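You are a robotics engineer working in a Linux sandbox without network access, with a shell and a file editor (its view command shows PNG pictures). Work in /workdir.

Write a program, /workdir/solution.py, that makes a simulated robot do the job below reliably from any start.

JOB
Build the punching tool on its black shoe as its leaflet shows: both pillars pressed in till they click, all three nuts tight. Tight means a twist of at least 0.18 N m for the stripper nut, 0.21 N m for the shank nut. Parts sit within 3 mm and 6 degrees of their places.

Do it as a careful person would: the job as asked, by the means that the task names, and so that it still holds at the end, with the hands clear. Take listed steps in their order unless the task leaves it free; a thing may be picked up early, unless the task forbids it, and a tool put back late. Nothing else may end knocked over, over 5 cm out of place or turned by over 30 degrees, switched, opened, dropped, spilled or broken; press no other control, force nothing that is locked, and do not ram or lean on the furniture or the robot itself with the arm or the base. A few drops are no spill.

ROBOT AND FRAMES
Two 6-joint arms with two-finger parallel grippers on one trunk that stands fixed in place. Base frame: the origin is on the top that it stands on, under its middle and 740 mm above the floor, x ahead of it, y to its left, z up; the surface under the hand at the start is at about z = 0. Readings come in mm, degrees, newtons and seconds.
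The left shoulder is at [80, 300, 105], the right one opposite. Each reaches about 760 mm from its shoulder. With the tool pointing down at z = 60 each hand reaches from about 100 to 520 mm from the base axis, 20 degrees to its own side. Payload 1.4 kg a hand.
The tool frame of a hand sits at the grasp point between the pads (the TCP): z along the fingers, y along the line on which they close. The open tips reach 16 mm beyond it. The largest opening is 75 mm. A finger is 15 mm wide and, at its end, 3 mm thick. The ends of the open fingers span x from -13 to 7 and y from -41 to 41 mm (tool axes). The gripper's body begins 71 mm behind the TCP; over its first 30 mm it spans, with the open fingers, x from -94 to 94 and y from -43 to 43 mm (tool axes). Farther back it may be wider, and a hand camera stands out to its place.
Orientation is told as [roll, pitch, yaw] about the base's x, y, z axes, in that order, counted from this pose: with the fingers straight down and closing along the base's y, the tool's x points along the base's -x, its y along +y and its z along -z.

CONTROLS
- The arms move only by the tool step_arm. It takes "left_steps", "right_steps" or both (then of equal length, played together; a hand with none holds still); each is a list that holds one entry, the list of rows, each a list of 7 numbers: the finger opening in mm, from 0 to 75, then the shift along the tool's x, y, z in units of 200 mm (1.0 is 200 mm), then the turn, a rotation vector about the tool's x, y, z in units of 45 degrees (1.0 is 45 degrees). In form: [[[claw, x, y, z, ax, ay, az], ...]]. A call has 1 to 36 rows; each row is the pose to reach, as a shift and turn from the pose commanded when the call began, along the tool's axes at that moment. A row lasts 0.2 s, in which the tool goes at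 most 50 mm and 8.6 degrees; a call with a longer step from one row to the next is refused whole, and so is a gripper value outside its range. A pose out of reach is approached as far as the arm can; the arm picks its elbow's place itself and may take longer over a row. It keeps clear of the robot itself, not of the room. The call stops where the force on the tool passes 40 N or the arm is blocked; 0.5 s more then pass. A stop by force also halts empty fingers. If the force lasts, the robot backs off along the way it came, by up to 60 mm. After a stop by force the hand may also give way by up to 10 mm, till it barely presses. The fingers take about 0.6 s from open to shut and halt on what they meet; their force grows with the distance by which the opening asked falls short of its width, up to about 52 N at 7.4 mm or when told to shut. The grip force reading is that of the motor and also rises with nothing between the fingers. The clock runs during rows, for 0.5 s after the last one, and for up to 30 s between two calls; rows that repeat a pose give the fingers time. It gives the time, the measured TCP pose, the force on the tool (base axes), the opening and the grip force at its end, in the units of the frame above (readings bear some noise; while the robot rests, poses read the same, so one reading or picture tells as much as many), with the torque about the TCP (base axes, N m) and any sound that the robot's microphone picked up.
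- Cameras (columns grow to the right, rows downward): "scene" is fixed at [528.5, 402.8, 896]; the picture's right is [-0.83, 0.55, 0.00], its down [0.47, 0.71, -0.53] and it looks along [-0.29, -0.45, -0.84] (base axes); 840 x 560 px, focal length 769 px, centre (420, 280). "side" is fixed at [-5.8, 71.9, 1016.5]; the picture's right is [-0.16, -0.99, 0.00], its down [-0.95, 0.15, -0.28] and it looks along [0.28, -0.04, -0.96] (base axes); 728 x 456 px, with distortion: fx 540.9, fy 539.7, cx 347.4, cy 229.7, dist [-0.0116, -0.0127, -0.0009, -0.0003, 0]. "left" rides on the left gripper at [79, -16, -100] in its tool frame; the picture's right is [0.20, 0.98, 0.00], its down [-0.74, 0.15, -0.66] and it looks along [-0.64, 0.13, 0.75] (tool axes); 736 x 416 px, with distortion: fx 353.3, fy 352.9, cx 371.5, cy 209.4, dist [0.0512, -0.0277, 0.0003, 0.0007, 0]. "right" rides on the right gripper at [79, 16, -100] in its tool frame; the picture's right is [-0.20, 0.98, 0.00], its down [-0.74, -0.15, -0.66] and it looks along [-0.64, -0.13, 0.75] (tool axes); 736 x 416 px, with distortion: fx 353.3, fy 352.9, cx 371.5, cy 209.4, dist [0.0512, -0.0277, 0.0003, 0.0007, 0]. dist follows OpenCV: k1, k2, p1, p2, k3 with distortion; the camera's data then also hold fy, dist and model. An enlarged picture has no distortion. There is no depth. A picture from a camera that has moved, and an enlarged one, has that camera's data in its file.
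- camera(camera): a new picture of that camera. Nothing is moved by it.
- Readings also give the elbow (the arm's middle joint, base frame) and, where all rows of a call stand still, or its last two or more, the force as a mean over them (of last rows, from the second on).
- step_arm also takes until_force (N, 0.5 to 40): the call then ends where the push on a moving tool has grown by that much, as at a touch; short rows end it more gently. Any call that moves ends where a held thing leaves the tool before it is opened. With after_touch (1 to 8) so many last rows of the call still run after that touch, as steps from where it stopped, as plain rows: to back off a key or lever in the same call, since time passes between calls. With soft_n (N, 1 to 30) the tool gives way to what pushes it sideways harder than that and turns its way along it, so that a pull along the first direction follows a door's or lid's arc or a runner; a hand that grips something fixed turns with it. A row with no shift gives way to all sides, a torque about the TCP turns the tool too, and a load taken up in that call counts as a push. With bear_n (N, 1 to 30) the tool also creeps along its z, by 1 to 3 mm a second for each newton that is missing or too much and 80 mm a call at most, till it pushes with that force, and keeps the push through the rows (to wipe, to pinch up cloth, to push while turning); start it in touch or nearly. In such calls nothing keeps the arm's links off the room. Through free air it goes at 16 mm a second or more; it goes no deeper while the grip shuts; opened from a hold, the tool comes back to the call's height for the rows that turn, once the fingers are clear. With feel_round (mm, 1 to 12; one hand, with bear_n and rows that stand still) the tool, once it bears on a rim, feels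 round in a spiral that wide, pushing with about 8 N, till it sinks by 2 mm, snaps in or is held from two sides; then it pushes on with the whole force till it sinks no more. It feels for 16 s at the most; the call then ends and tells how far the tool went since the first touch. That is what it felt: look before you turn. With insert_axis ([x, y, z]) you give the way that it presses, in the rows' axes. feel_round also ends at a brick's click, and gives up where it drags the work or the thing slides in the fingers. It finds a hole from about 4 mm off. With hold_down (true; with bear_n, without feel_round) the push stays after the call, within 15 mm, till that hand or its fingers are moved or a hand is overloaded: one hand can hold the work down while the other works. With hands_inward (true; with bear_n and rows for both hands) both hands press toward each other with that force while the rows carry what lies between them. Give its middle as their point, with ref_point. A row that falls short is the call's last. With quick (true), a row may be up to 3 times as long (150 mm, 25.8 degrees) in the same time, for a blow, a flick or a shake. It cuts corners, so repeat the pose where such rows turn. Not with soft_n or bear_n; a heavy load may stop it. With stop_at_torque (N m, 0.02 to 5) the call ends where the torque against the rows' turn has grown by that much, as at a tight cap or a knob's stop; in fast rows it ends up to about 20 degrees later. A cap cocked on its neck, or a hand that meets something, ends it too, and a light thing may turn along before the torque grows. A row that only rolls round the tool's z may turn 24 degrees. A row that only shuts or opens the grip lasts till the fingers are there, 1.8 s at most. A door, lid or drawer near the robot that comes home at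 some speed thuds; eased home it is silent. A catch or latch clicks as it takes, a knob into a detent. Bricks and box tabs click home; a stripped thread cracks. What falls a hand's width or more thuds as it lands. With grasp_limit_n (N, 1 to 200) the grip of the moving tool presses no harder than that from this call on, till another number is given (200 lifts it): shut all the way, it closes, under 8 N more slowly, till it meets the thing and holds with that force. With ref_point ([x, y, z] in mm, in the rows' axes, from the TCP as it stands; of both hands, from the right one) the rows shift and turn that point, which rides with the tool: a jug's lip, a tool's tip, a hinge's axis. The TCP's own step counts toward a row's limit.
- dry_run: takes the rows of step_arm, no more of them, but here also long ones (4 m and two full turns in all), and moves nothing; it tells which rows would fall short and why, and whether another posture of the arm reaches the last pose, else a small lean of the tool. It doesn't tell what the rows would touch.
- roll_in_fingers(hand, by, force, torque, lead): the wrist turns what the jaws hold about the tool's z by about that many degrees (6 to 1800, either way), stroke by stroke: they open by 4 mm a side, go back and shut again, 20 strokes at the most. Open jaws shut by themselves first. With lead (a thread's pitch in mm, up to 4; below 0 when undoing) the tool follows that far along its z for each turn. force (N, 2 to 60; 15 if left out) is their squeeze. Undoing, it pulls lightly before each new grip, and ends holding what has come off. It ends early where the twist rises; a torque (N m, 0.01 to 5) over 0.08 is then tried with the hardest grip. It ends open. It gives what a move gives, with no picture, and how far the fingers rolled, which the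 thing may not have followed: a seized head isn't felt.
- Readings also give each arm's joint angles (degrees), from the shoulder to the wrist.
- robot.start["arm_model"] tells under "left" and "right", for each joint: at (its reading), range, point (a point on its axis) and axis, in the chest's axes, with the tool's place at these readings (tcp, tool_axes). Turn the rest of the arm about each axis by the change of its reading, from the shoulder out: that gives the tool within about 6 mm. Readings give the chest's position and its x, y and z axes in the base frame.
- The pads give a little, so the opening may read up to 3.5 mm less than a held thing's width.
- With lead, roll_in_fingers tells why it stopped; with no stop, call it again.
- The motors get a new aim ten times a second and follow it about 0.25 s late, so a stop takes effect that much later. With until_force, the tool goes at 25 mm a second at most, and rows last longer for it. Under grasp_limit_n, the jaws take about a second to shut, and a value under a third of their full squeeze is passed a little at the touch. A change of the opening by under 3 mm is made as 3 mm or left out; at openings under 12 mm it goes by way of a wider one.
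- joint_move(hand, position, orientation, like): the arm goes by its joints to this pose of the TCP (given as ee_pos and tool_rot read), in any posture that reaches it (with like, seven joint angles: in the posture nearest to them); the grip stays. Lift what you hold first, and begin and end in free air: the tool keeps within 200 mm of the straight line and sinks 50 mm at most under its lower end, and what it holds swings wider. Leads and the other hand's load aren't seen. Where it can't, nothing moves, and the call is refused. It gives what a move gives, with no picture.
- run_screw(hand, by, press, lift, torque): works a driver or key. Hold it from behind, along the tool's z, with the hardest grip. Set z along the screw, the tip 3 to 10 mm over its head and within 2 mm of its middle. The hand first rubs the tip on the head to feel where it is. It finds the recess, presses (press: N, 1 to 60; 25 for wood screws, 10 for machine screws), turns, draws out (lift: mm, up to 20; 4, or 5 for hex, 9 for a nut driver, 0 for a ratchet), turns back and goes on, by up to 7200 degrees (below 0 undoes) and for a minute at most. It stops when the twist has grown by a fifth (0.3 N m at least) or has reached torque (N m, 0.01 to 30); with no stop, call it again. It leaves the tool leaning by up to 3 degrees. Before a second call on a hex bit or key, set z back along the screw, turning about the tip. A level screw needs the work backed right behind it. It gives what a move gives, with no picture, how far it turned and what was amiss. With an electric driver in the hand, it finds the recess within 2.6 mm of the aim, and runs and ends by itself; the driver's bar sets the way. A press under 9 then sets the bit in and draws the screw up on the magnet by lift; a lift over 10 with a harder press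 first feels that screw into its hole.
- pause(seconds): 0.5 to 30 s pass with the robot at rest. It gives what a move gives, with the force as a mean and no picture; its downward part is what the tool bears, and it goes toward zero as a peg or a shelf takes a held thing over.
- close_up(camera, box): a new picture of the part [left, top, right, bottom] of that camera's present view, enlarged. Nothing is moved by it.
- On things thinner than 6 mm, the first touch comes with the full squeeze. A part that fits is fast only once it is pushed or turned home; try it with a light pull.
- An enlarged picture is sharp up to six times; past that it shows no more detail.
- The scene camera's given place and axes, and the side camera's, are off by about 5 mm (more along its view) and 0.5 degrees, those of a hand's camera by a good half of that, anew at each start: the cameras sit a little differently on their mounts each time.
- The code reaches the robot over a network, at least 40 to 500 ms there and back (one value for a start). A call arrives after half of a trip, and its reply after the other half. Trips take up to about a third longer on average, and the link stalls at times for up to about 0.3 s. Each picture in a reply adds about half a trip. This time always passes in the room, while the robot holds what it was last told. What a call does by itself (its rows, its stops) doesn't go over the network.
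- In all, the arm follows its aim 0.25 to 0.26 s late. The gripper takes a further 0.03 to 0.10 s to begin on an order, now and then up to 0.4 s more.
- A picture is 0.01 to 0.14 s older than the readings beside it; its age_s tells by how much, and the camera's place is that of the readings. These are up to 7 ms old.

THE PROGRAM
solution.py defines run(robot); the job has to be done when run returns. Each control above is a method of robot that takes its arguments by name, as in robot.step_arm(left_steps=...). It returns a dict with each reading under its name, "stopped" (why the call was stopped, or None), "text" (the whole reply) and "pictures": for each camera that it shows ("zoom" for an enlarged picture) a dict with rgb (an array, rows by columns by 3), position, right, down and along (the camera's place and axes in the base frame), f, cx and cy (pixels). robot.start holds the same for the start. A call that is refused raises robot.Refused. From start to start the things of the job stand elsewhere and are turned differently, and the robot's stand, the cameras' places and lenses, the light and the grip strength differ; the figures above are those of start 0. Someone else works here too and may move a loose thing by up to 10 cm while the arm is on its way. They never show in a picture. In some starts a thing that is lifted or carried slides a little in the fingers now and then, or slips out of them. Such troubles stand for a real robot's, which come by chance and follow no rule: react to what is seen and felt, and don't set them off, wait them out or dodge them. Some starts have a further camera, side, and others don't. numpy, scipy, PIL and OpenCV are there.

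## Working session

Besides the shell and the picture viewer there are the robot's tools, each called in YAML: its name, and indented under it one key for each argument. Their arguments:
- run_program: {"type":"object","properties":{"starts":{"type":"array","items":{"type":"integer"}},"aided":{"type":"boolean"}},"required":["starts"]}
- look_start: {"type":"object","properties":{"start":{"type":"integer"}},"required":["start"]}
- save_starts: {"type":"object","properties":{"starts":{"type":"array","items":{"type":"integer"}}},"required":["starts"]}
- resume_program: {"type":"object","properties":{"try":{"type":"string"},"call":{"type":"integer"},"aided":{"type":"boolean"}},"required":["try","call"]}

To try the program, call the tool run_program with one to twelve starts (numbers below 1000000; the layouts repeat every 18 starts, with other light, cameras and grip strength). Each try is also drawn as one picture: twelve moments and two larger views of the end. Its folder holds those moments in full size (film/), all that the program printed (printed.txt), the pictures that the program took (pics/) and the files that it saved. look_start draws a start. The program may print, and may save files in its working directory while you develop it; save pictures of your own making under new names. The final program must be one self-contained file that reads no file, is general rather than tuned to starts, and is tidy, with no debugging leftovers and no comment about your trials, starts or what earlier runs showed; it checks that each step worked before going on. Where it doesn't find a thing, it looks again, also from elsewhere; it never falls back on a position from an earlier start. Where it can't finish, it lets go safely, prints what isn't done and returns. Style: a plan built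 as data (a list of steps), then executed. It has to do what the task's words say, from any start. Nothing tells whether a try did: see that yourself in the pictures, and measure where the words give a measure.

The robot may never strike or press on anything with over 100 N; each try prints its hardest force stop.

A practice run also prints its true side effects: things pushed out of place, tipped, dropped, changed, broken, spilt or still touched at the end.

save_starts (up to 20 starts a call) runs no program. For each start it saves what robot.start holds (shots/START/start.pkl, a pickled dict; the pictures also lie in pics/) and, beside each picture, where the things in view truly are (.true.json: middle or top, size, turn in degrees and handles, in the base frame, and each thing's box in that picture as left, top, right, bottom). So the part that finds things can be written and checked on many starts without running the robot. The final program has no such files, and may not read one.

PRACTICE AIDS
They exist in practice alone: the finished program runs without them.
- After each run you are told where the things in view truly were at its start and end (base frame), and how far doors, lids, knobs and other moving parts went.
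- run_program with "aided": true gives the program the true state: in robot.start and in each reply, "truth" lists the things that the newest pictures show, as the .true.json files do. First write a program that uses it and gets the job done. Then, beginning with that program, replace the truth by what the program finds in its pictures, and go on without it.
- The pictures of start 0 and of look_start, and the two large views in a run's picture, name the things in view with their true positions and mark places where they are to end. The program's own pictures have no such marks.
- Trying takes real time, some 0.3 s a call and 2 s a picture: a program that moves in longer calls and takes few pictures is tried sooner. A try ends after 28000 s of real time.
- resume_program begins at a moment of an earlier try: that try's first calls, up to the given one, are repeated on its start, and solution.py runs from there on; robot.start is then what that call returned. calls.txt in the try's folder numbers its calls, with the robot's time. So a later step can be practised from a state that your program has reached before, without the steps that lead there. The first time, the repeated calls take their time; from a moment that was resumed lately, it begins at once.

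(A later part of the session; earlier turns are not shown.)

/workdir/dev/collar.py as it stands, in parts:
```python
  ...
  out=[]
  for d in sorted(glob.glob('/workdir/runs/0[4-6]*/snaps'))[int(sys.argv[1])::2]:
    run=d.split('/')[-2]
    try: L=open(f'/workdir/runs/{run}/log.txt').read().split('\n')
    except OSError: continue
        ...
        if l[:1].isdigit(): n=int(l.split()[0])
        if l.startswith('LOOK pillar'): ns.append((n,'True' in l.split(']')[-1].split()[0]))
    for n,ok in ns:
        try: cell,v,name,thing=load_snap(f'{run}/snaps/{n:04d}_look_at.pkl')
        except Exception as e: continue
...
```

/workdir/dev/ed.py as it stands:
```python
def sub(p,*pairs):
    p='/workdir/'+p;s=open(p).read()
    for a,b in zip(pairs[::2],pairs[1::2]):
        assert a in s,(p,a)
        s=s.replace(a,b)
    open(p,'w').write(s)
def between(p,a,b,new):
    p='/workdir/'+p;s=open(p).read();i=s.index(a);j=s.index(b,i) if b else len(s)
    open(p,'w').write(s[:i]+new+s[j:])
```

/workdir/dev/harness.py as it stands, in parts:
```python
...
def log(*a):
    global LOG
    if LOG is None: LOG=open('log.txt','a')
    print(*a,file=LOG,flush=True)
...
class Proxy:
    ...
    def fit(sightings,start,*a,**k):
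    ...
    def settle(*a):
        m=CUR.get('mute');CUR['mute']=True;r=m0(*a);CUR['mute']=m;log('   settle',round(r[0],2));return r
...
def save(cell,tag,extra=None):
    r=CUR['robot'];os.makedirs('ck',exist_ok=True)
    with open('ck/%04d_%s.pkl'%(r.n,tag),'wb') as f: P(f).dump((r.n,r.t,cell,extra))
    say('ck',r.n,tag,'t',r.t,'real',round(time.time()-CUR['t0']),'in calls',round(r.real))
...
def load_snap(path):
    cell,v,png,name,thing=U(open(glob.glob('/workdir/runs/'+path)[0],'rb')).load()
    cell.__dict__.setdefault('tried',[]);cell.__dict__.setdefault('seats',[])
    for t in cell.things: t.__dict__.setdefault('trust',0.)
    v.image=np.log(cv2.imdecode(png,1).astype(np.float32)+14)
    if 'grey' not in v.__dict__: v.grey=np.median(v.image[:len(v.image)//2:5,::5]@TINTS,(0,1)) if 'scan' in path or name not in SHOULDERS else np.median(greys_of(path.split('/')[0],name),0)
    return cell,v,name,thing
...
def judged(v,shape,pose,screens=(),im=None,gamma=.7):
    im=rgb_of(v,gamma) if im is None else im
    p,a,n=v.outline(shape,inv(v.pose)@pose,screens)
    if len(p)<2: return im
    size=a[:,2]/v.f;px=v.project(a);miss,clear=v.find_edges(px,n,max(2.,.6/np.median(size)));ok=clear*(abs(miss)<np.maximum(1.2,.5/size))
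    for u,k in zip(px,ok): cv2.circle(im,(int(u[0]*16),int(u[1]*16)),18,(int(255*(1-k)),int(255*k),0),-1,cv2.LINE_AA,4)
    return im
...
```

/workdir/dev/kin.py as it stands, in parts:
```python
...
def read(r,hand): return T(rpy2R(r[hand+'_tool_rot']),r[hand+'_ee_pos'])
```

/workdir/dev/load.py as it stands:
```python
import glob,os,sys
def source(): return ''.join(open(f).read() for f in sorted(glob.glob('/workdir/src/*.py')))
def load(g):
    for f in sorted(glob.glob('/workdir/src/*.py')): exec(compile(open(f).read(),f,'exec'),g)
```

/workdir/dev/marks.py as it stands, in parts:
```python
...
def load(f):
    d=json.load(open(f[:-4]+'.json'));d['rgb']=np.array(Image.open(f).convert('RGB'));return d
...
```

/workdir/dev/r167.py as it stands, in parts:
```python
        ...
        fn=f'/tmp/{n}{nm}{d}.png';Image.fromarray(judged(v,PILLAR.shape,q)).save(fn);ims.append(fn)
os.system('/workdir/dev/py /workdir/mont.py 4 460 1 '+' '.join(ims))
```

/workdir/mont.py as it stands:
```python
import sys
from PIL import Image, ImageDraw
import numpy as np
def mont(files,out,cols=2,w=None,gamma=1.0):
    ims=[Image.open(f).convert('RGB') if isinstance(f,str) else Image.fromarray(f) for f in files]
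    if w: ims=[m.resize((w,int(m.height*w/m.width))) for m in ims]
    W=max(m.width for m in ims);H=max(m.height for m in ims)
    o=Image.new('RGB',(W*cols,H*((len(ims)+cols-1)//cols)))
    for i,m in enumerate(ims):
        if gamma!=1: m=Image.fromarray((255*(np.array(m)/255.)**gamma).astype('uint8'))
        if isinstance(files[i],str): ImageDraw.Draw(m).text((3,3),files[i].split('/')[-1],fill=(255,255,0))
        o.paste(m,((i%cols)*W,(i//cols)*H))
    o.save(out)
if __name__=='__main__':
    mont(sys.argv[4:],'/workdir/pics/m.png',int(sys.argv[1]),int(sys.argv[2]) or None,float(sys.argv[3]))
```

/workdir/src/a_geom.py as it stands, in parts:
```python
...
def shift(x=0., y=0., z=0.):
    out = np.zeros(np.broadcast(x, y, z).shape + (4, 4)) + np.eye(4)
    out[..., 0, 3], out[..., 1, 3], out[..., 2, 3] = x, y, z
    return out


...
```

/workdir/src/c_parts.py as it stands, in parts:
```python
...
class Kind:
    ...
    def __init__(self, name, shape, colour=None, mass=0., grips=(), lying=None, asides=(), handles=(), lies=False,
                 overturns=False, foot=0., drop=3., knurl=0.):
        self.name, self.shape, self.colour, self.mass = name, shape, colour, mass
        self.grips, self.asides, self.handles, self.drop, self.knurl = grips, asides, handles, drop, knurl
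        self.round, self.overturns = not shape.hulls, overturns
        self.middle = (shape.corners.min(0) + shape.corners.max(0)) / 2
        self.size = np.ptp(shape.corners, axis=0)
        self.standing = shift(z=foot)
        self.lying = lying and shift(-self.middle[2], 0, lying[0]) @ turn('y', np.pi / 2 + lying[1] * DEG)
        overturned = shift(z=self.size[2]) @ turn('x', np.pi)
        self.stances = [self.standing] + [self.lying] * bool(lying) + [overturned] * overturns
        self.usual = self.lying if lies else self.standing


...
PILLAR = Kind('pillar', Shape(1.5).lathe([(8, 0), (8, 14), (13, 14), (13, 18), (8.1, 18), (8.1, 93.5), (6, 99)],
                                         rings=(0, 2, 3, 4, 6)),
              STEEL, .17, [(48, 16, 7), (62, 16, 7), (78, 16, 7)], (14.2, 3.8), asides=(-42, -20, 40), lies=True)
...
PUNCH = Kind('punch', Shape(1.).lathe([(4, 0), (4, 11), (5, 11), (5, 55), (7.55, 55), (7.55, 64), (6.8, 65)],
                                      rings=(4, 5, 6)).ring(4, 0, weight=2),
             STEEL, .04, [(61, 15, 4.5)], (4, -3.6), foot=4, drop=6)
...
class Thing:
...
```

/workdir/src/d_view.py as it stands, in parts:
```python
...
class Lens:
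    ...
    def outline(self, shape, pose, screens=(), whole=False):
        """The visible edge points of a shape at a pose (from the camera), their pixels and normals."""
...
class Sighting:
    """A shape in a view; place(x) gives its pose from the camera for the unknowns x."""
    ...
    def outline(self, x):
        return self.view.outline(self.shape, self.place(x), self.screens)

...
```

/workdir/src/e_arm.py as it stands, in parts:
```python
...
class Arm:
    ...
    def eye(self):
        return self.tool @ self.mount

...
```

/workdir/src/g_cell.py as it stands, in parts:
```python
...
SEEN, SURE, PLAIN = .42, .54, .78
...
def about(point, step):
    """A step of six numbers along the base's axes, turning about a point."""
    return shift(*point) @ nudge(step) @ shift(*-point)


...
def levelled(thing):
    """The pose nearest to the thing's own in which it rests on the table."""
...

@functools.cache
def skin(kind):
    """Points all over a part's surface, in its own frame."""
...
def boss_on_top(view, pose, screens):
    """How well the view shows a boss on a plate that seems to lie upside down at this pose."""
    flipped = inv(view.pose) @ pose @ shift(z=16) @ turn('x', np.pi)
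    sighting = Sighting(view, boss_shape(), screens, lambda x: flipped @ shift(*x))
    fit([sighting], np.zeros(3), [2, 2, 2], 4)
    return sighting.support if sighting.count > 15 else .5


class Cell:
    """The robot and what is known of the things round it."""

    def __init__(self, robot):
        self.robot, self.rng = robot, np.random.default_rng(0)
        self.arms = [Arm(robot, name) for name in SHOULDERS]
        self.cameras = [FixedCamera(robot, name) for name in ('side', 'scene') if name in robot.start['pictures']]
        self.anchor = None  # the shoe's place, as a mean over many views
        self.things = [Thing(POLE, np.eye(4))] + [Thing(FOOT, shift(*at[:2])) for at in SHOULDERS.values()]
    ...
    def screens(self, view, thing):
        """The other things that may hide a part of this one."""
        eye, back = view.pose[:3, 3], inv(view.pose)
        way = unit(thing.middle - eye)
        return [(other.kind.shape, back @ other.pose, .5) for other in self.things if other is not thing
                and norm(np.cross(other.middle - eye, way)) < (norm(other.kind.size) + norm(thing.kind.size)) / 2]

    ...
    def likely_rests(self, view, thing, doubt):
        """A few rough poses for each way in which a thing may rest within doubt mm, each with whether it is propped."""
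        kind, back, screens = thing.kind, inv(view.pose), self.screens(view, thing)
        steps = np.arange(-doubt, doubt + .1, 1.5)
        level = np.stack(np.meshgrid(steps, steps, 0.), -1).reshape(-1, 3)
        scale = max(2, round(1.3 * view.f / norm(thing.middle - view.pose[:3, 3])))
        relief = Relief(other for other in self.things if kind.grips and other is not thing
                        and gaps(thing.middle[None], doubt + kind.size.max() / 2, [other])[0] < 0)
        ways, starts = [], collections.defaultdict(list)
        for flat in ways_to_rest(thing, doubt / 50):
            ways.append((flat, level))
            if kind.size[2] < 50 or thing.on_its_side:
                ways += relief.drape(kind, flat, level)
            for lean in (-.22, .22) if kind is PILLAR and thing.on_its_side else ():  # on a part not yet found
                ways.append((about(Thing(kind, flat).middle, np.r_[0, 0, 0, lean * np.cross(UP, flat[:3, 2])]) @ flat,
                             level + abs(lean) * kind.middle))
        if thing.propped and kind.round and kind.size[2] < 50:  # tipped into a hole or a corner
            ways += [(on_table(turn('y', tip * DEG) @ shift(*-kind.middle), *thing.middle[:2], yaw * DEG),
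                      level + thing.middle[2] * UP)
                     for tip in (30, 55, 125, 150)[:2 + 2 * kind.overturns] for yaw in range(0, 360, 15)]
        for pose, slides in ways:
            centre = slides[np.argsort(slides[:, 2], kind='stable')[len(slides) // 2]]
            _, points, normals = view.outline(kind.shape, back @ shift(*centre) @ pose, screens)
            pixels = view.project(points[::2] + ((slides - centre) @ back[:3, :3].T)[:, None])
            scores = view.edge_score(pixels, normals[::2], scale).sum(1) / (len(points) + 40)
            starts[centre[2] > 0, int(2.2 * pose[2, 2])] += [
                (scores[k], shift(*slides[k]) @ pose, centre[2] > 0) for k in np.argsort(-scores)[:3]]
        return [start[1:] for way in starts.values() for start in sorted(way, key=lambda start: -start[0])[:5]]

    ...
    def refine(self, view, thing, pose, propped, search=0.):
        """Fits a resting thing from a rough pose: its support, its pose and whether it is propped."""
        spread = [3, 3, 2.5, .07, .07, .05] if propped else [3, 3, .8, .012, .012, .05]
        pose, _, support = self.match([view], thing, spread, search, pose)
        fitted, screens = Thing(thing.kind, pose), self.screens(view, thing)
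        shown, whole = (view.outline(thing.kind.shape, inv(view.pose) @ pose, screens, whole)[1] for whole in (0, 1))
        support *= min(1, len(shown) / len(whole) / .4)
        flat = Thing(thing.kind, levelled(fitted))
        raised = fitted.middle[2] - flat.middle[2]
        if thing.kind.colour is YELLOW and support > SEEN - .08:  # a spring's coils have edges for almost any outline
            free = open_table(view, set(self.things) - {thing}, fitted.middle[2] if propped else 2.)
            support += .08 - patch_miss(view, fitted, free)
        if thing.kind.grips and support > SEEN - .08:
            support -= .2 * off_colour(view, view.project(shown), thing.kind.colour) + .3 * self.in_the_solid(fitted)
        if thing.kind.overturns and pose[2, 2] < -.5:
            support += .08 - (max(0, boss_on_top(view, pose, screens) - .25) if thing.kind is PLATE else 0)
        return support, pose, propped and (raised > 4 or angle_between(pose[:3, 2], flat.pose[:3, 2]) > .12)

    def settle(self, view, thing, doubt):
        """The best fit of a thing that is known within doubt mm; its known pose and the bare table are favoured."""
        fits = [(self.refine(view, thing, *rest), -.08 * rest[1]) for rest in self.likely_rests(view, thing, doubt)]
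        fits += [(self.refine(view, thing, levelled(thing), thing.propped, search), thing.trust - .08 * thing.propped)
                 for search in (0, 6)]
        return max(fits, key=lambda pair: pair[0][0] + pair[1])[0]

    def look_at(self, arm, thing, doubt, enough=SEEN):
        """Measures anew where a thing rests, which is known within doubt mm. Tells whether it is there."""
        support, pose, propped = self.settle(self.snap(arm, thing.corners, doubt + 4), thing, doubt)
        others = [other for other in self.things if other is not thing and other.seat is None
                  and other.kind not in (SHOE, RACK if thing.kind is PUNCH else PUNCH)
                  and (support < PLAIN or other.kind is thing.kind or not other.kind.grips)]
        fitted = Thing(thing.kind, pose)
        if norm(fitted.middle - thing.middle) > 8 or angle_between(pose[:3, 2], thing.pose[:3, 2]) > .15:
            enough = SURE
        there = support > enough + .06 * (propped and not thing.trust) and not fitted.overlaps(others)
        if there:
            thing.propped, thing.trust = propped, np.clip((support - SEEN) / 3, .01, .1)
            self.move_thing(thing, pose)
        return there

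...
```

View /workdir/pics/m.png

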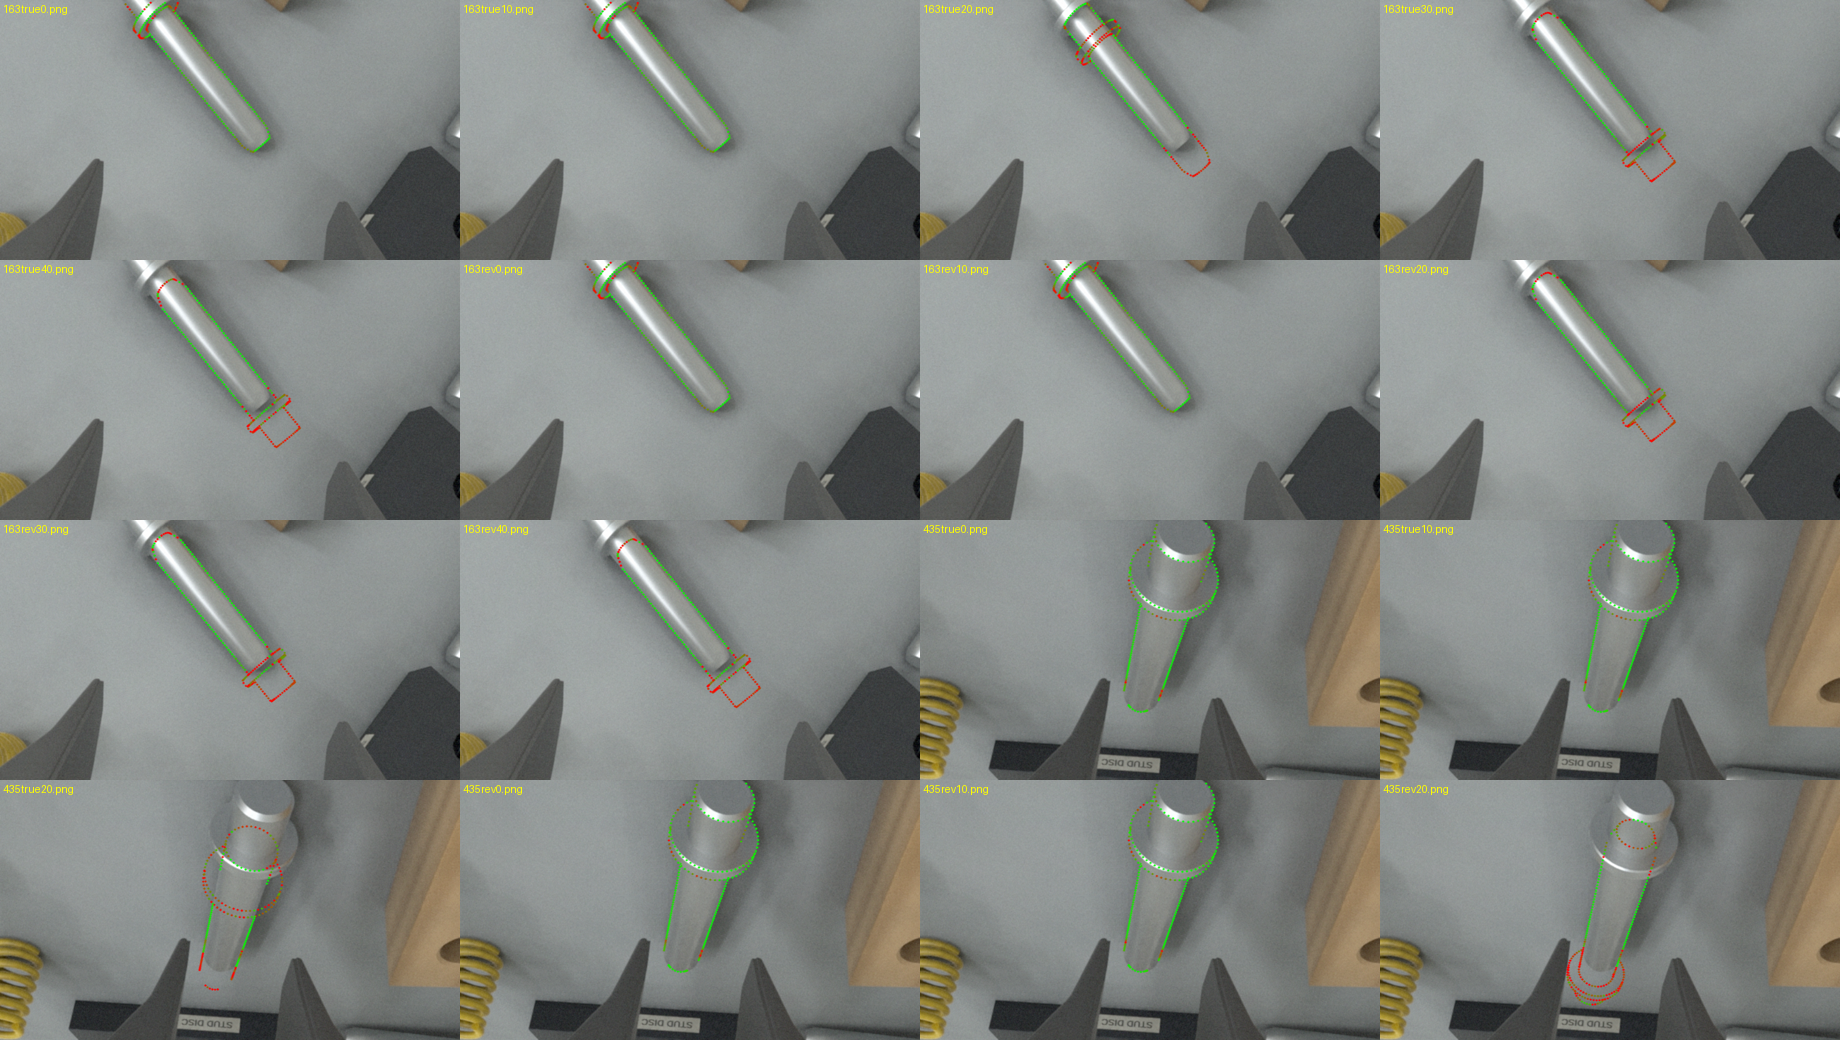

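```bash
cd /workdir; cat > dev/longs.py <<'E'
from harness import *
# results of look_at on saved pictures of long parts, as they were and with the prior shifted along the part
tag,part=sys.argv[1],int(sys.argv[2]);out={}
for d in sorted(glob.glob('/workdir/runs/0[4-6]*/snaps'))[part::2]:
    run=d.split('/')[-2];n=0;ns=[]
    try: L=open(f'/workdir/runs/{run}/log.txt').read().split('\n')
    except OSError: continue
    for l in L:
        if l[:1].isdigit(): n=int(l.split()[0])
        if l.startswith(('LOOK pillar','LOOK punch','LOOK stripper bar')): ns.append(n)
    for k,n in enumerate(ns):
      for off in (0,)+((-24,24)[k%2],)*(run>'053' and k%3==0):
        try: cell,v,name,thing=load_snap(f'{run}/snaps/{n:04d}_look_at.pkl')
        except Exception as e: break
        if thing is None or thing.kind is PUNCH and not thing.on_its_side: break
        axis=thing.pose[:3,thing.kind.size.argmax()]
        if off and (abs(axis[2])>.9 or not out[run,n,0][1]): break
        thing.pose=shift(*axis[:2]*off)@thing.pose
        cell.snap=lambda *a:v;S=[];s0=cell.settle;cell.settle=lambda *a:S.append(s0(*a)) or S[-1];t=time.time()
        try: ok=cell.look_at(None,thing,*((12,SEEN) if thing.trust else (16,SURE)))
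        except Exception as e: print(run,n,repr(e));break
        out[run,n,off]=(thing.kind.name,bool(ok),float(S[0][0]),Thing(thing.kind,S[0][1]).middle,S[0][1][:3,2],time.time()-t)
pickle.dump(out,open(f'/tmp/longs_{tag}_{part}.pkl','wb'));print(len(out))
E
(dev/py /workdir/dev/longs.py old 0 > /tmp/l0.txt 2>&1 &); (dev/py /workdir/dev/longs.py old 1 > /tmp/l1.txt 2>&1 &); sleep 15
cat > /tmp/e.py <<'E'
from ed import *
sub('src/g_cell.py','''    return sighting.support if sighting.count > 15 else .5
''','''    return sighting.support if sighting.count > 15 else .5


def collar_in_view(view, pose, screens):
    """How well the view shows the collar of a pillar at this pose; its shaft alone fits either way round."""
    sighting = Sighting(view, PILLAR.shape, screens, lambda x: inv(view.pose) @ pose @ shift(*x))
    x, _ = fit([sighting], np.zeros(3), [1, 1, 1], reaches=())
    on_collar = norm(sighting.outline(x)[0][:, :2], axis=1) > 11
    return sighting.support and sighting.hits[on_collar].sum() / max(on_collar.sum(), 25)
''',
'''        level = np.stack(np.meshgrid(steps, steps, 0.), -1).reshape(-1, 3)
''','''        level = np.stack(np.meshgrid(steps, steps, 0.), -1).reshape(-1, 3)
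        axis = thing.pose[:3, kind.size.argmax()] * [1, 1, 0]
        if kind.grips and kind.size.max() * norm(axis) > 55:  # long sides also fit when the part is far off along them
            level = np.vstack([level + along * doubt * axis for along in (-1.7, 0, 1.7)])
''',
'''doubt + kind.size.max() / 2, [other])''','''level.max() + kind.size.max() / 2, [other])''',
'''        if thing.kind.overturns and pose[2, 2] < -.5:
''','''        if thing.kind is PILLAR:
            support -= .8 * max(0, .5 - collar_in_view(view, pose, screens))
        if thing.kind.overturns and pose[2, 2] < -.5:
''')
E
dev/py /tmp/e.py; dev/py /workdir/dev/r167.py
```

```text
[325.   192.    10.92]
163 free fit 0.69090694 [ -6.74   9.09 -10.92  -0.02   0.01   0.  ] (np.float32(0.5368256), np.int64(55))
  true 0 -> 0.69 d 0 a 0 False collar 0.54 55
  true 10 -> 0.69 d 0 a 0 False collar 0.54 55
  true 20 -> 0.69 d 0 a 0 False collar 0.54 55
  true 30 -> 0.69 d 0 a 0 False collar 0.54 55
  true 40 -> 0.69 d 0 a 0 False collar 0.54 55
  rev 0 -> 0.69 d 0 a 0 False collar 0.54 55
  rev 10 -> 0.69 d 0 a 0 False collar 0.54 55
  rev 20 -> 0.69 d 0 a 0 False collar 0.54 55
  rev 30 -> 0.69 d 0 a 0 False collar 0.54 55
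  rev 40 -> 0.69 d 0 a 0 False collar 0.54 55
435 free fit 0.84507376 [ 4.9  -7.9  -4.13 -0.02  0.05 -0.  ] (np.float32(0.8213691), np.int64(81))
  true 0 -> 0.84 d 0 a 0 False collar 0.82 81
  true 10 -> 0.84 d 0 a 0 False collar 0.82 81
  true 20 -> 0.84 d 0 a 0 False collar 0.82 81
  rev 0 -> 0.84 d 0 a 0 False collar 0.82 81
  rev 10 -> 0.84 d 0 a 0 False collar 0.82 81
  rev 20 -> 0.84 d 0 a 0 False collar 0.82 81
```

```bash
cd /workdir; for i in $(seq 57); do pgrep -f "longs.py old" >/dev/null || break; sleep 10; done; cat /tmp/l0.txt /tmp/l1.txt | tail; ls /tmp/longs_*
```

```text
456
480
/tmp/longs_old_0.pkl
/tmp/longs_old_1.pkl
```

```bash
cd /workdir; (dev/py /workdir/dev/longs.py new 0 > /tmp/l0.txt 2>&1 &); (dev/py /workdir/dev/longs.py new 1 > /tmp/l1.txt 2>&1 &); cat > dev/lcmp.py <<'E'
import pickle,numpy as np,collections,sys
norm=np.linalg.norm
O,N=({**pickle.load(open(f'/tmp/longs_{t}_0.pkl','rb')),**pickle.load(open(f'/tmp/longs_{t}_1.pkl','rb'))} for t in sys.argv[1:3])
T=collections.defaultdict(list);C=collections.Counter()
for k in sorted(O):
    if k not in N: continue
    o,n=O[k],N[k];T[o[0]].append((o[5],n[5]))
    if k[2]==0:
        d=norm(o[3]-n[3]);a=np.degrees(np.arccos(np.clip(o[4]@n[4],-1,1)))
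        if o[1]!=n[1] or o[1] and (d>2 or a>5): print(k[0],k[1],o[0],o[1],'%.2f'%o[2],'->',n[1],'%.2f'%n[2],'d %.0f a %.0f'%(d,a))
    else:
        for t,R in(('old',O),('new',N)):
            r=R[k];b=R[k[:2]+(0,)];res='rejected' if not r[1] else 'right' if norm(r[3]-b[3])<3 and r[4]@b[4]>.98 else 'WRONG';C[r[0],t,res]+=1
            if t=='new' and res=='WRONG': print('  wrong',k,r[0],'%.2f'%r[2],'%.2f'%b[2],norm(r[3]-b[3]).round())
for k in sorted(C): print(k,C[k])
for k,v in T.items(): print(k,len(v),np.mean(v,0).round(2),np.max(v,0).round(1))
E
sleep 5; for i in $(seq 56); do pgrep -f "longs.py new" >/dev/null || break; sleep 10; done; cat /tmp/l0.txt /tmp/l1.txt | tail
```

```text
484
```

```bash
cd /workdir; for i in $(seq 56); do [ -f /tmp/longs_new_0.pkl -a -f /tmp/longs_new_1.pkl ] && break; sleep 10; done; dev/py /workdir/dev/lcmp.py old new
```

```text
040_start60 116 pillar True 0.64 -> True 0.85 d 4 a 0
043_start81 126 pillar True 0.80 -> False 0.40 d 4 a 0
048_start66 121 pillar True 0.63 -> False 0.23 d 0 a 0
048_start70 437 pillar True 0.81 -> False 0.41 d 0 a 0
  wrong ('053_start92', 109, -24) punch plate 0.76 0.55 14.0
053_start95 130 pillar True 0.77 -> False 0.45 d 16 a 0
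  wrong ('053_start95', 487, 24) pillar 0.55 0.82 23.0
  wrong ('054_start100', 358, -24) pillar 0.54 0.74 21.0
056_start120 451 pillar True 0.72 -> True 0.69 d 8 a 172
056_start120 537 pillar True 0.74 -> True 0.74 d 13 a 172
056_start120 925 punch plate True 0.67 -> True 0.68 d 28 a 0
  wrong ('056_start120', 938, -24) punch plate 0.70 0.76 22.0
056_start122 129 pillar True 0.88 -> True 0.61 d 8 a 12
056_start122 158 pillar True 0.94 -> False 0.47 d 2 a 179
056_start122 1096 pillar True 0.75 -> False 0.39 d 0 a 0
  wrong ('056_start125', 527, 24) pillar 0.64 0.85 6.0
  wrong ('056_start128', 112, -24) punch plate 0.58 0.55 23.0
056_start128 1456 pillar True 0.89 -> True 0.85 d 10 a 171
056_start128 1465 pillar True 0.83 -> False 0.59 d 42 a 144
056_start128 1470 pillar True 0.90 -> False 0.49 d 5 a 166
056_start128 1475 pillar True 0.88 -> True 0.56 d 19 a 0
  wrong ('056_start133', 163, 24) pillar 0.57 0.59 4.0
056_start133 332 stripper bar False 0.48 -> True 0.83 d 28 a 20
056_start133 335 stripper bar False 0.44 -> True 0.88 d 28 a 19
056_start133 681 stripper bar False 0.54 -> True 0.87 d 28 a 19
056_start133 684 stripper bar False 0.50 -> True 0.84 d 28 a 21
056_start133 725 stripper bar False 0.39 -> True 0.65 d 25 a 18
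056_start133 797 stripper bar False 0.42 -> True 0.69 d 26 a 20
056_start133 905 stripper bar False 0.58 -> True 0.81 d 28 a 20
056_start133 908 stripper bar False 0.50 -> True 0.94 d 28 a 19
056_start133 911 stripper bar False 0.49 -> True 0.87 d 28 a 18
056_start133 914 stripper bar False 0.51 -> True 0.88 d 29 a 16
056_start133 1035 stripper bar False 0.43 -> True 0.88 d 33 a 18
056_start133 1038 stripper bar False 0.44 -> True 0.82 d 32 a 14
056_start133 1121 stripper bar False 0.53 -> True 0.84 d 25 a 23
056_start133 1124 stripper bar False 0.47 -> True 0.87 d 28 a 19
  wrong ('057_start122', 171, -24) pillar 0.59 0.64 4.0
  wrong ('057_start122', 626, 24) punch 0.55 0.83 10.0
057_start124 126 pillar True 0.84 -> False 0.44 d 0 a 0
  wrong ('057_start133', 484, 24) pillar 0.84 0.57 4.0
059_start124 192 pillar True 0.70 -> False 0.30 d 0 a 0
('pillar', 'new', 'WRONG') 6
('pillar', 'new', 'rejected') 21
('pillar', 'new', 'right') 49
('pillar', 'old', 'WRONG') 37
('pillar', 'old', 'rejected') 33
('pillar', 'old', 'right') 6
('punch', 'new', 'WRONG') 1
('punch', 'new', 'right') 3
('punch', 'old', 'WRONG') 2
('punch', 'old', 'rejected') 2
('punch plate', 'new', 'WRONG') 3
('punch plate', 'new', 'right') 39
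('punch plate', 'old', 'WRONG') 31
('punch plate', 'old', 'right') 11
('stripper bar', 'new', 'right') 23
('stripper bar', 'old', 'WRONG') 17
('stripper bar', 'old', 'rejected') 1
('stripper bar', 'old', 'right') 5
punch plate 213 [0.95 1.46] [5.1 7. ]
stripper bar 177 [0.35 0.55] [0.9 1.4]
pillar 484 [0.86 1.32] [2.6 2.6]
punch 57 [0.42 0.59] [1.3 1.6]
```

```bash
cd /workdir; cat > dev/lshow.py <<'E'
from harness import *
ims=[]
for a in sys.argv[1:]:
    run,n,*off=a.split(':');off=int(off[0]) if off else 0;run=run.replace('_','_start')
    cell,v,name,thing=load_snap(f'{run}/snaps/{int(n):04d}_look_at.pkl')
    thing.pose=shift(*thing.pose[:2,thing.kind.size.argmax()]*off)@thing.pose
    s,p,pr=cell.settle(v,thing,12 if thing.trust else 16)
    f='/tmp/%s_%.2f%s.png'%(a.replace(':','_'),s,'P'*int(pr));Image.fromarray(judged(v,thing.kind.shape,p,cell.screens(v,thing))).save(f);ims.append(f)
os.system('/workdir/dev/py /workdir/mont.py 4 460 1 '+' '.join(ims))
E
dev/py /workdir/dev/lshow.py 043_81:126 048_70:437 053_95:130 056_120:451 056_120:537 056_120:925 056_122:129 056_122:158 056_122:1096 056_128:1456 056_128:1465 056_128:1470 056_128:1475 056_133:332 053_95:487:24 054_100:358:-24 053_92:109:-24 053_92:109 056_128:112 056_125:527:24
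```

```text
(no output)
```

View /workdir/pics/m.png

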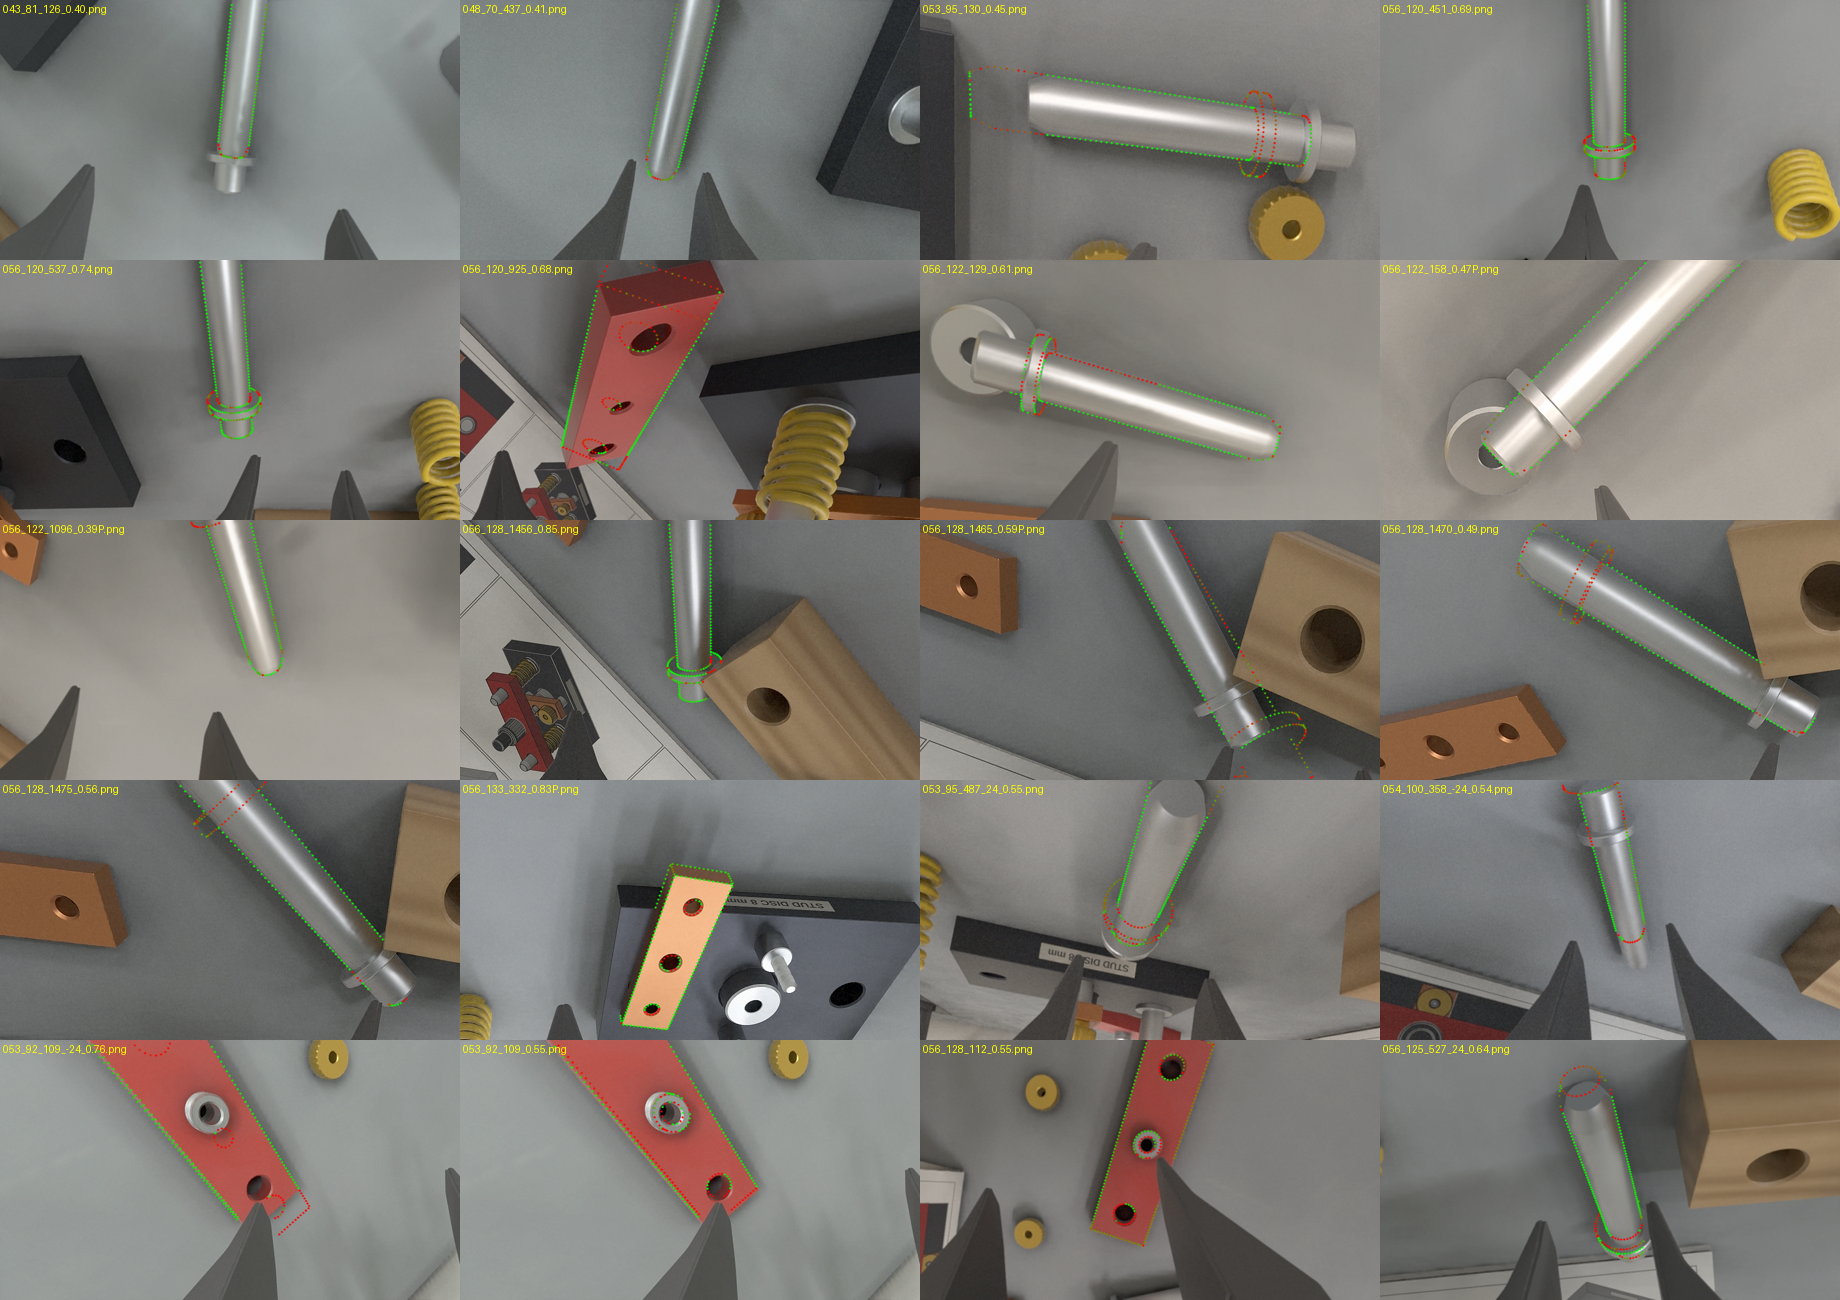

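```bash
cd /workdir; cat > /tmp/e.py <<'E'
from ed import *
sub('src/g_cell.py','''        axis = thing.pose[:3, kind.size.argmax()] * [1, 1, 0]
        if kind.grips and kind.size.max() * norm(axis) > 55:  # long sides also fit when the part is far off along them
            level = np.vstack([level + along * doubt * axis for along in (-1.7, 0, 1.7)])
''','',
'''level.max() + kind.size.max() / 2, [other])''','''doubt + kind.size.max() / 2, [other])''',
'''@functools.cache
def skin(kind):''','''def slid_along(kind, pose, propped):
    """Poses of a long part that leave its sides where they are: shifted along them, and the other way round."""
    axis = np.eye(3)[kind.size.argmax()]
    if kind.grips and kind.size.max() * norm(pose[:2, :3] @ axis) > 55:
        for along, flip in itertools.product(range(-36, 37, 4), (0, np.pi) if kind.round or pose[2, 2] < -.5 else [0]):
            slid = pose @ about(kind.middle, [*along * axis, flip, 0, 0])
            yield slid if propped else levelled(Thing(kind, slid)), propped


@functools.cache
def skin(kind):''')
between('src/g_cell.py','''        fits = [(self.refine(view, thing, *rest), -.08 * rest[1])''','''    def look_at(''','''        def tried(pose, propped, search=0., trust=0.):
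            fitted = self.refine(view, thing, pose, propped, search)
            return fitted[0] + trust - .08 * propped, fitted

        fits = [tried(*rest) for rest in self.likely_rests(view, thing, doubt)]
        fits += [tried(levelled(thing), thing.propped, search, thing.trust) for search in (0, 6)]
        _, pose, propped = max(fits, key=lambda pair: pair[0])[1]
        fits += [tried(*rest) for rest in slid_along(thing.kind, pose, propped)]
        return max(fits, key=lambda pair: pair[0])[1]

''')
E
dev/py /tmp/e.py; rm /tmp/longs_new*; (dev/py /workdir/dev/longs.py new 0 > /tmp/l0.txt 2>&1 &);  dev/py /workdir/dev/r167.py; dev/py /workdir/dev/lshow.py 043_81:126 048_70:437 053_95:130 056_120:451 056_120:537 056_120:925 056_122:129 056_122:158 056_122:1096 056_128:1456 056_128:1465 056_128:1470 056_128:1475 056_133:332 053_95:487:24 054_100:358:-24 053_92:109:-24 053_92:109 056_128:112 056_125:527:24; (dev/py /workdir/dev/longs.py new 1 > /tmp/l1.txt 2>&1 &)
```

```text
[325.   192.    10.92]
163 free fit 0.69090694 [ -6.74   9.09 -10.92  -0.02   0.01   0.  ] (np.float32(0.5368256), np.int64(55))
  true 0 -> 0.69 d 0 a 0 False collar 0.54 55
  true 10 -> 0.69 d 0 a 0 False collar 0.54 55
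  true 20 -> 0.69 d 0 a 0 False collar 0.54 55
  true 30 -> 0.69 d 0 a 0 False collar 0.54 55
  true 40 -> 0.69 d 0 a 0 False collar 0.54 55
  rev 0 -> 0.69 d 0 a 0 False collar 0.54 55
  rev 10 -> 0.69 d 0 a 0 False collar 0.54 55
  rev 20 -> 0.69 d 0 a 0 False collar 0.54 55
  rev 30 -> 0.69 d 0 a 0 False collar 0.54 55
  rev 40 -> 0.69 d 0 a 0 False collar 0.54 55
435 free fit 0.84507376 [ 4.9  -7.9  -4.13 -0.02  0.05 -0.  ] (np.float32(0.8213691), np.int64(81))
  true 0 -> 0.84 d 0 a 0 False collar 0.82 81
  true 10 -> 0.84 d 0 a 0 False collar 0.82 81
  true 20 -> 0.84 d 0 a 0 False collar 0.82 81
  rev 0 -> 0.84 d 0 a 0 False collar 0.82 81
  rev 10 -> 0.84 d 0 a 0 False collar 0.82 81
  rev 20 -> 0.60 d 23 a 2 True collar 0.50 80
```

View /workdir/pics/m.png

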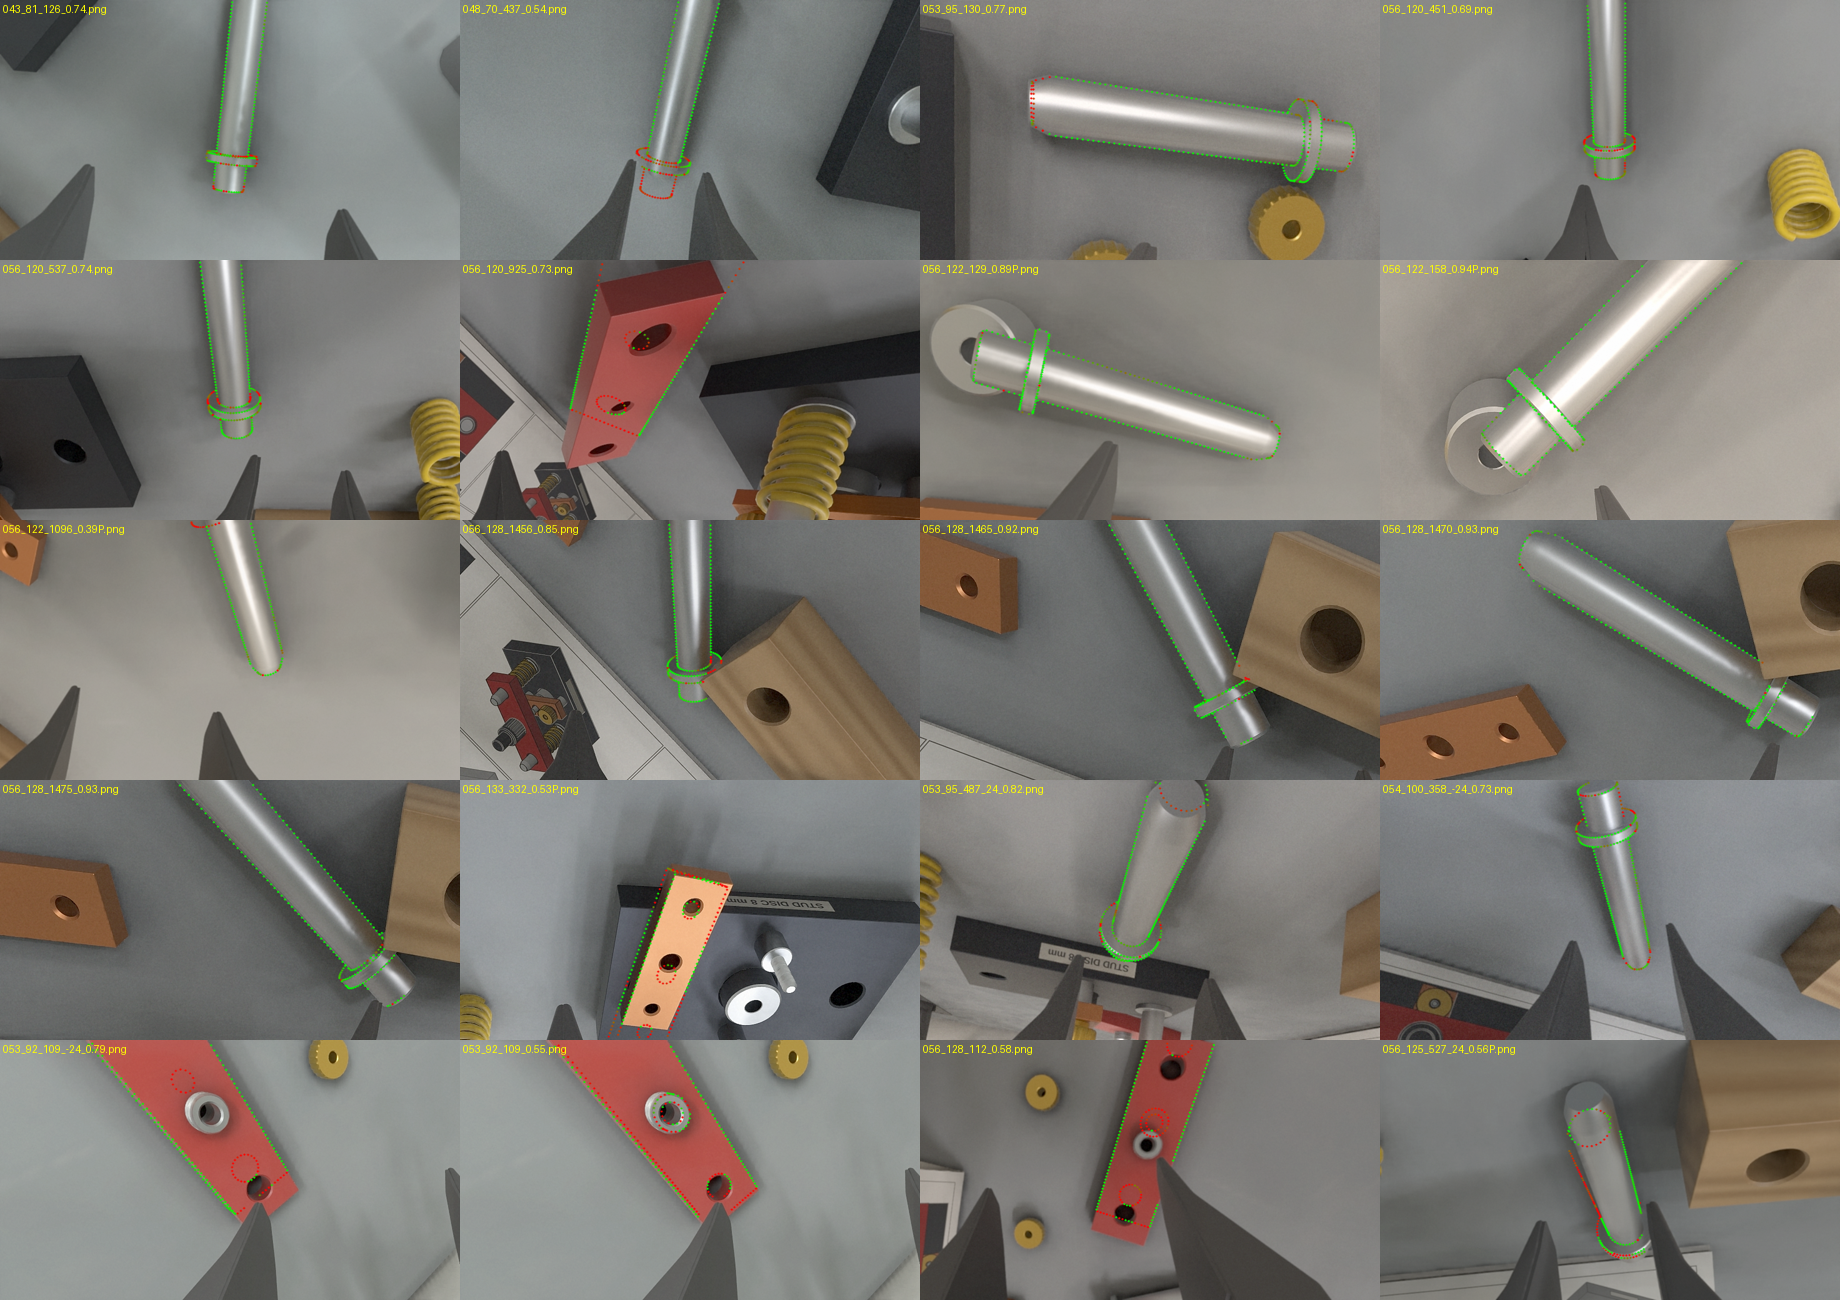

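```bash
cd /workdir; pkill -f "python /workdir/dev/longs.py"; cat > /tmp/e.py <<'E'
from ed import *
between('src/g_cell.py','def collar_in_view','class Cell:','''def marks_in_view(view, kind, pose, screens):
    """How well the view shows a long part's collar, head or holes; its sides alone also fit wrong poses."""
    sighting = Sighting(view, kind.shape, screens, lambda x: inv(view.pose) @ pose @ shift(*x))
    points = sighting.outline(fit([sighting], np.zeros(3), [1, 1, 1], reaches=())[0])[0]
    outer = (norm(points[:, :2], axis=1) if kind.round else abs(points[:, 1])) > kind.size[1] / 2 - 1.5
    marks = outer == kind.round
    return sighting.support and sighting.hits[marks].sum() / max(marks.sum(), 25)


''')
sub('src/g_cell.py','''        if thing.kind is PILLAR:
            support -= .8 * max(0, .5 - collar_in_view(view, pose, screens))
''','''        if thing.kind.long:
            support -= .8 * max(0, .5 - marks_in_view(view, thing.kind, pose, screens))
''','''    if kind.grips and kind.size.max() * norm(pose[:2, :3] @ axis) > 55:''','''    if kind.long and abs(pose[2, :3] @ axis) < .7:''')
sub('src/c_parts.py','''        self.standing = shift(z=foot)
''','''        self.long = bool(grips) and self.size.max() > 55
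        self.standing = shift(z=foot)
''')
E
dev/py /tmp/e.py; rm -f /tmp/longs_new*; (dev/py /workdir/dev/longs.py new 0 > /tmp/l0.txt 2>&1 &); (dev/py /workdir/dev/longs.py new 1 > /tmp/l1.txt 2>&1 &); sleep 570
```

```text
(no output)
```

```bash
cd /workdir; for i in $(seq 56); do [ -f /tmp/longs_new_0.pkl -a -f /tmp/longs_new_1.pkl ] && break; sleep 10; done; cat /tmp/l0.txt /tmp/l1.txt; dev/py /workdir/dev/lcmp.py old new
```

```text
Traceback (most recent call last):
  File "/workdir/dev/lcmp.py", line 3, in <module>
    O,N=({**pickle.load(open(f'/tmp/longs_{t}_0.pkl','rb')),**pickle.load(open(f'/tmp/longs_{t}_1.pkl','rb'))} for t in sys.argv[1:3])
    ^^^
  File "/workdir/dev/lcmp.py", line 3, in <genexpr>
    O,N=({**pickle.load(open(f'/tmp/longs_{t}_0.pkl','rb')),**pickle.load(open(f'/tmp/longs_{t}_1.pkl','rb'))} for t in sys.argv[1:3])
                        ~~~~^^^^^^^^^^^^^^^^^^^^^^^^^^^^^^
FileNotFoundError: [Errno 2] No such file or directory: '/tmp/longs_new_0.pkl'
```

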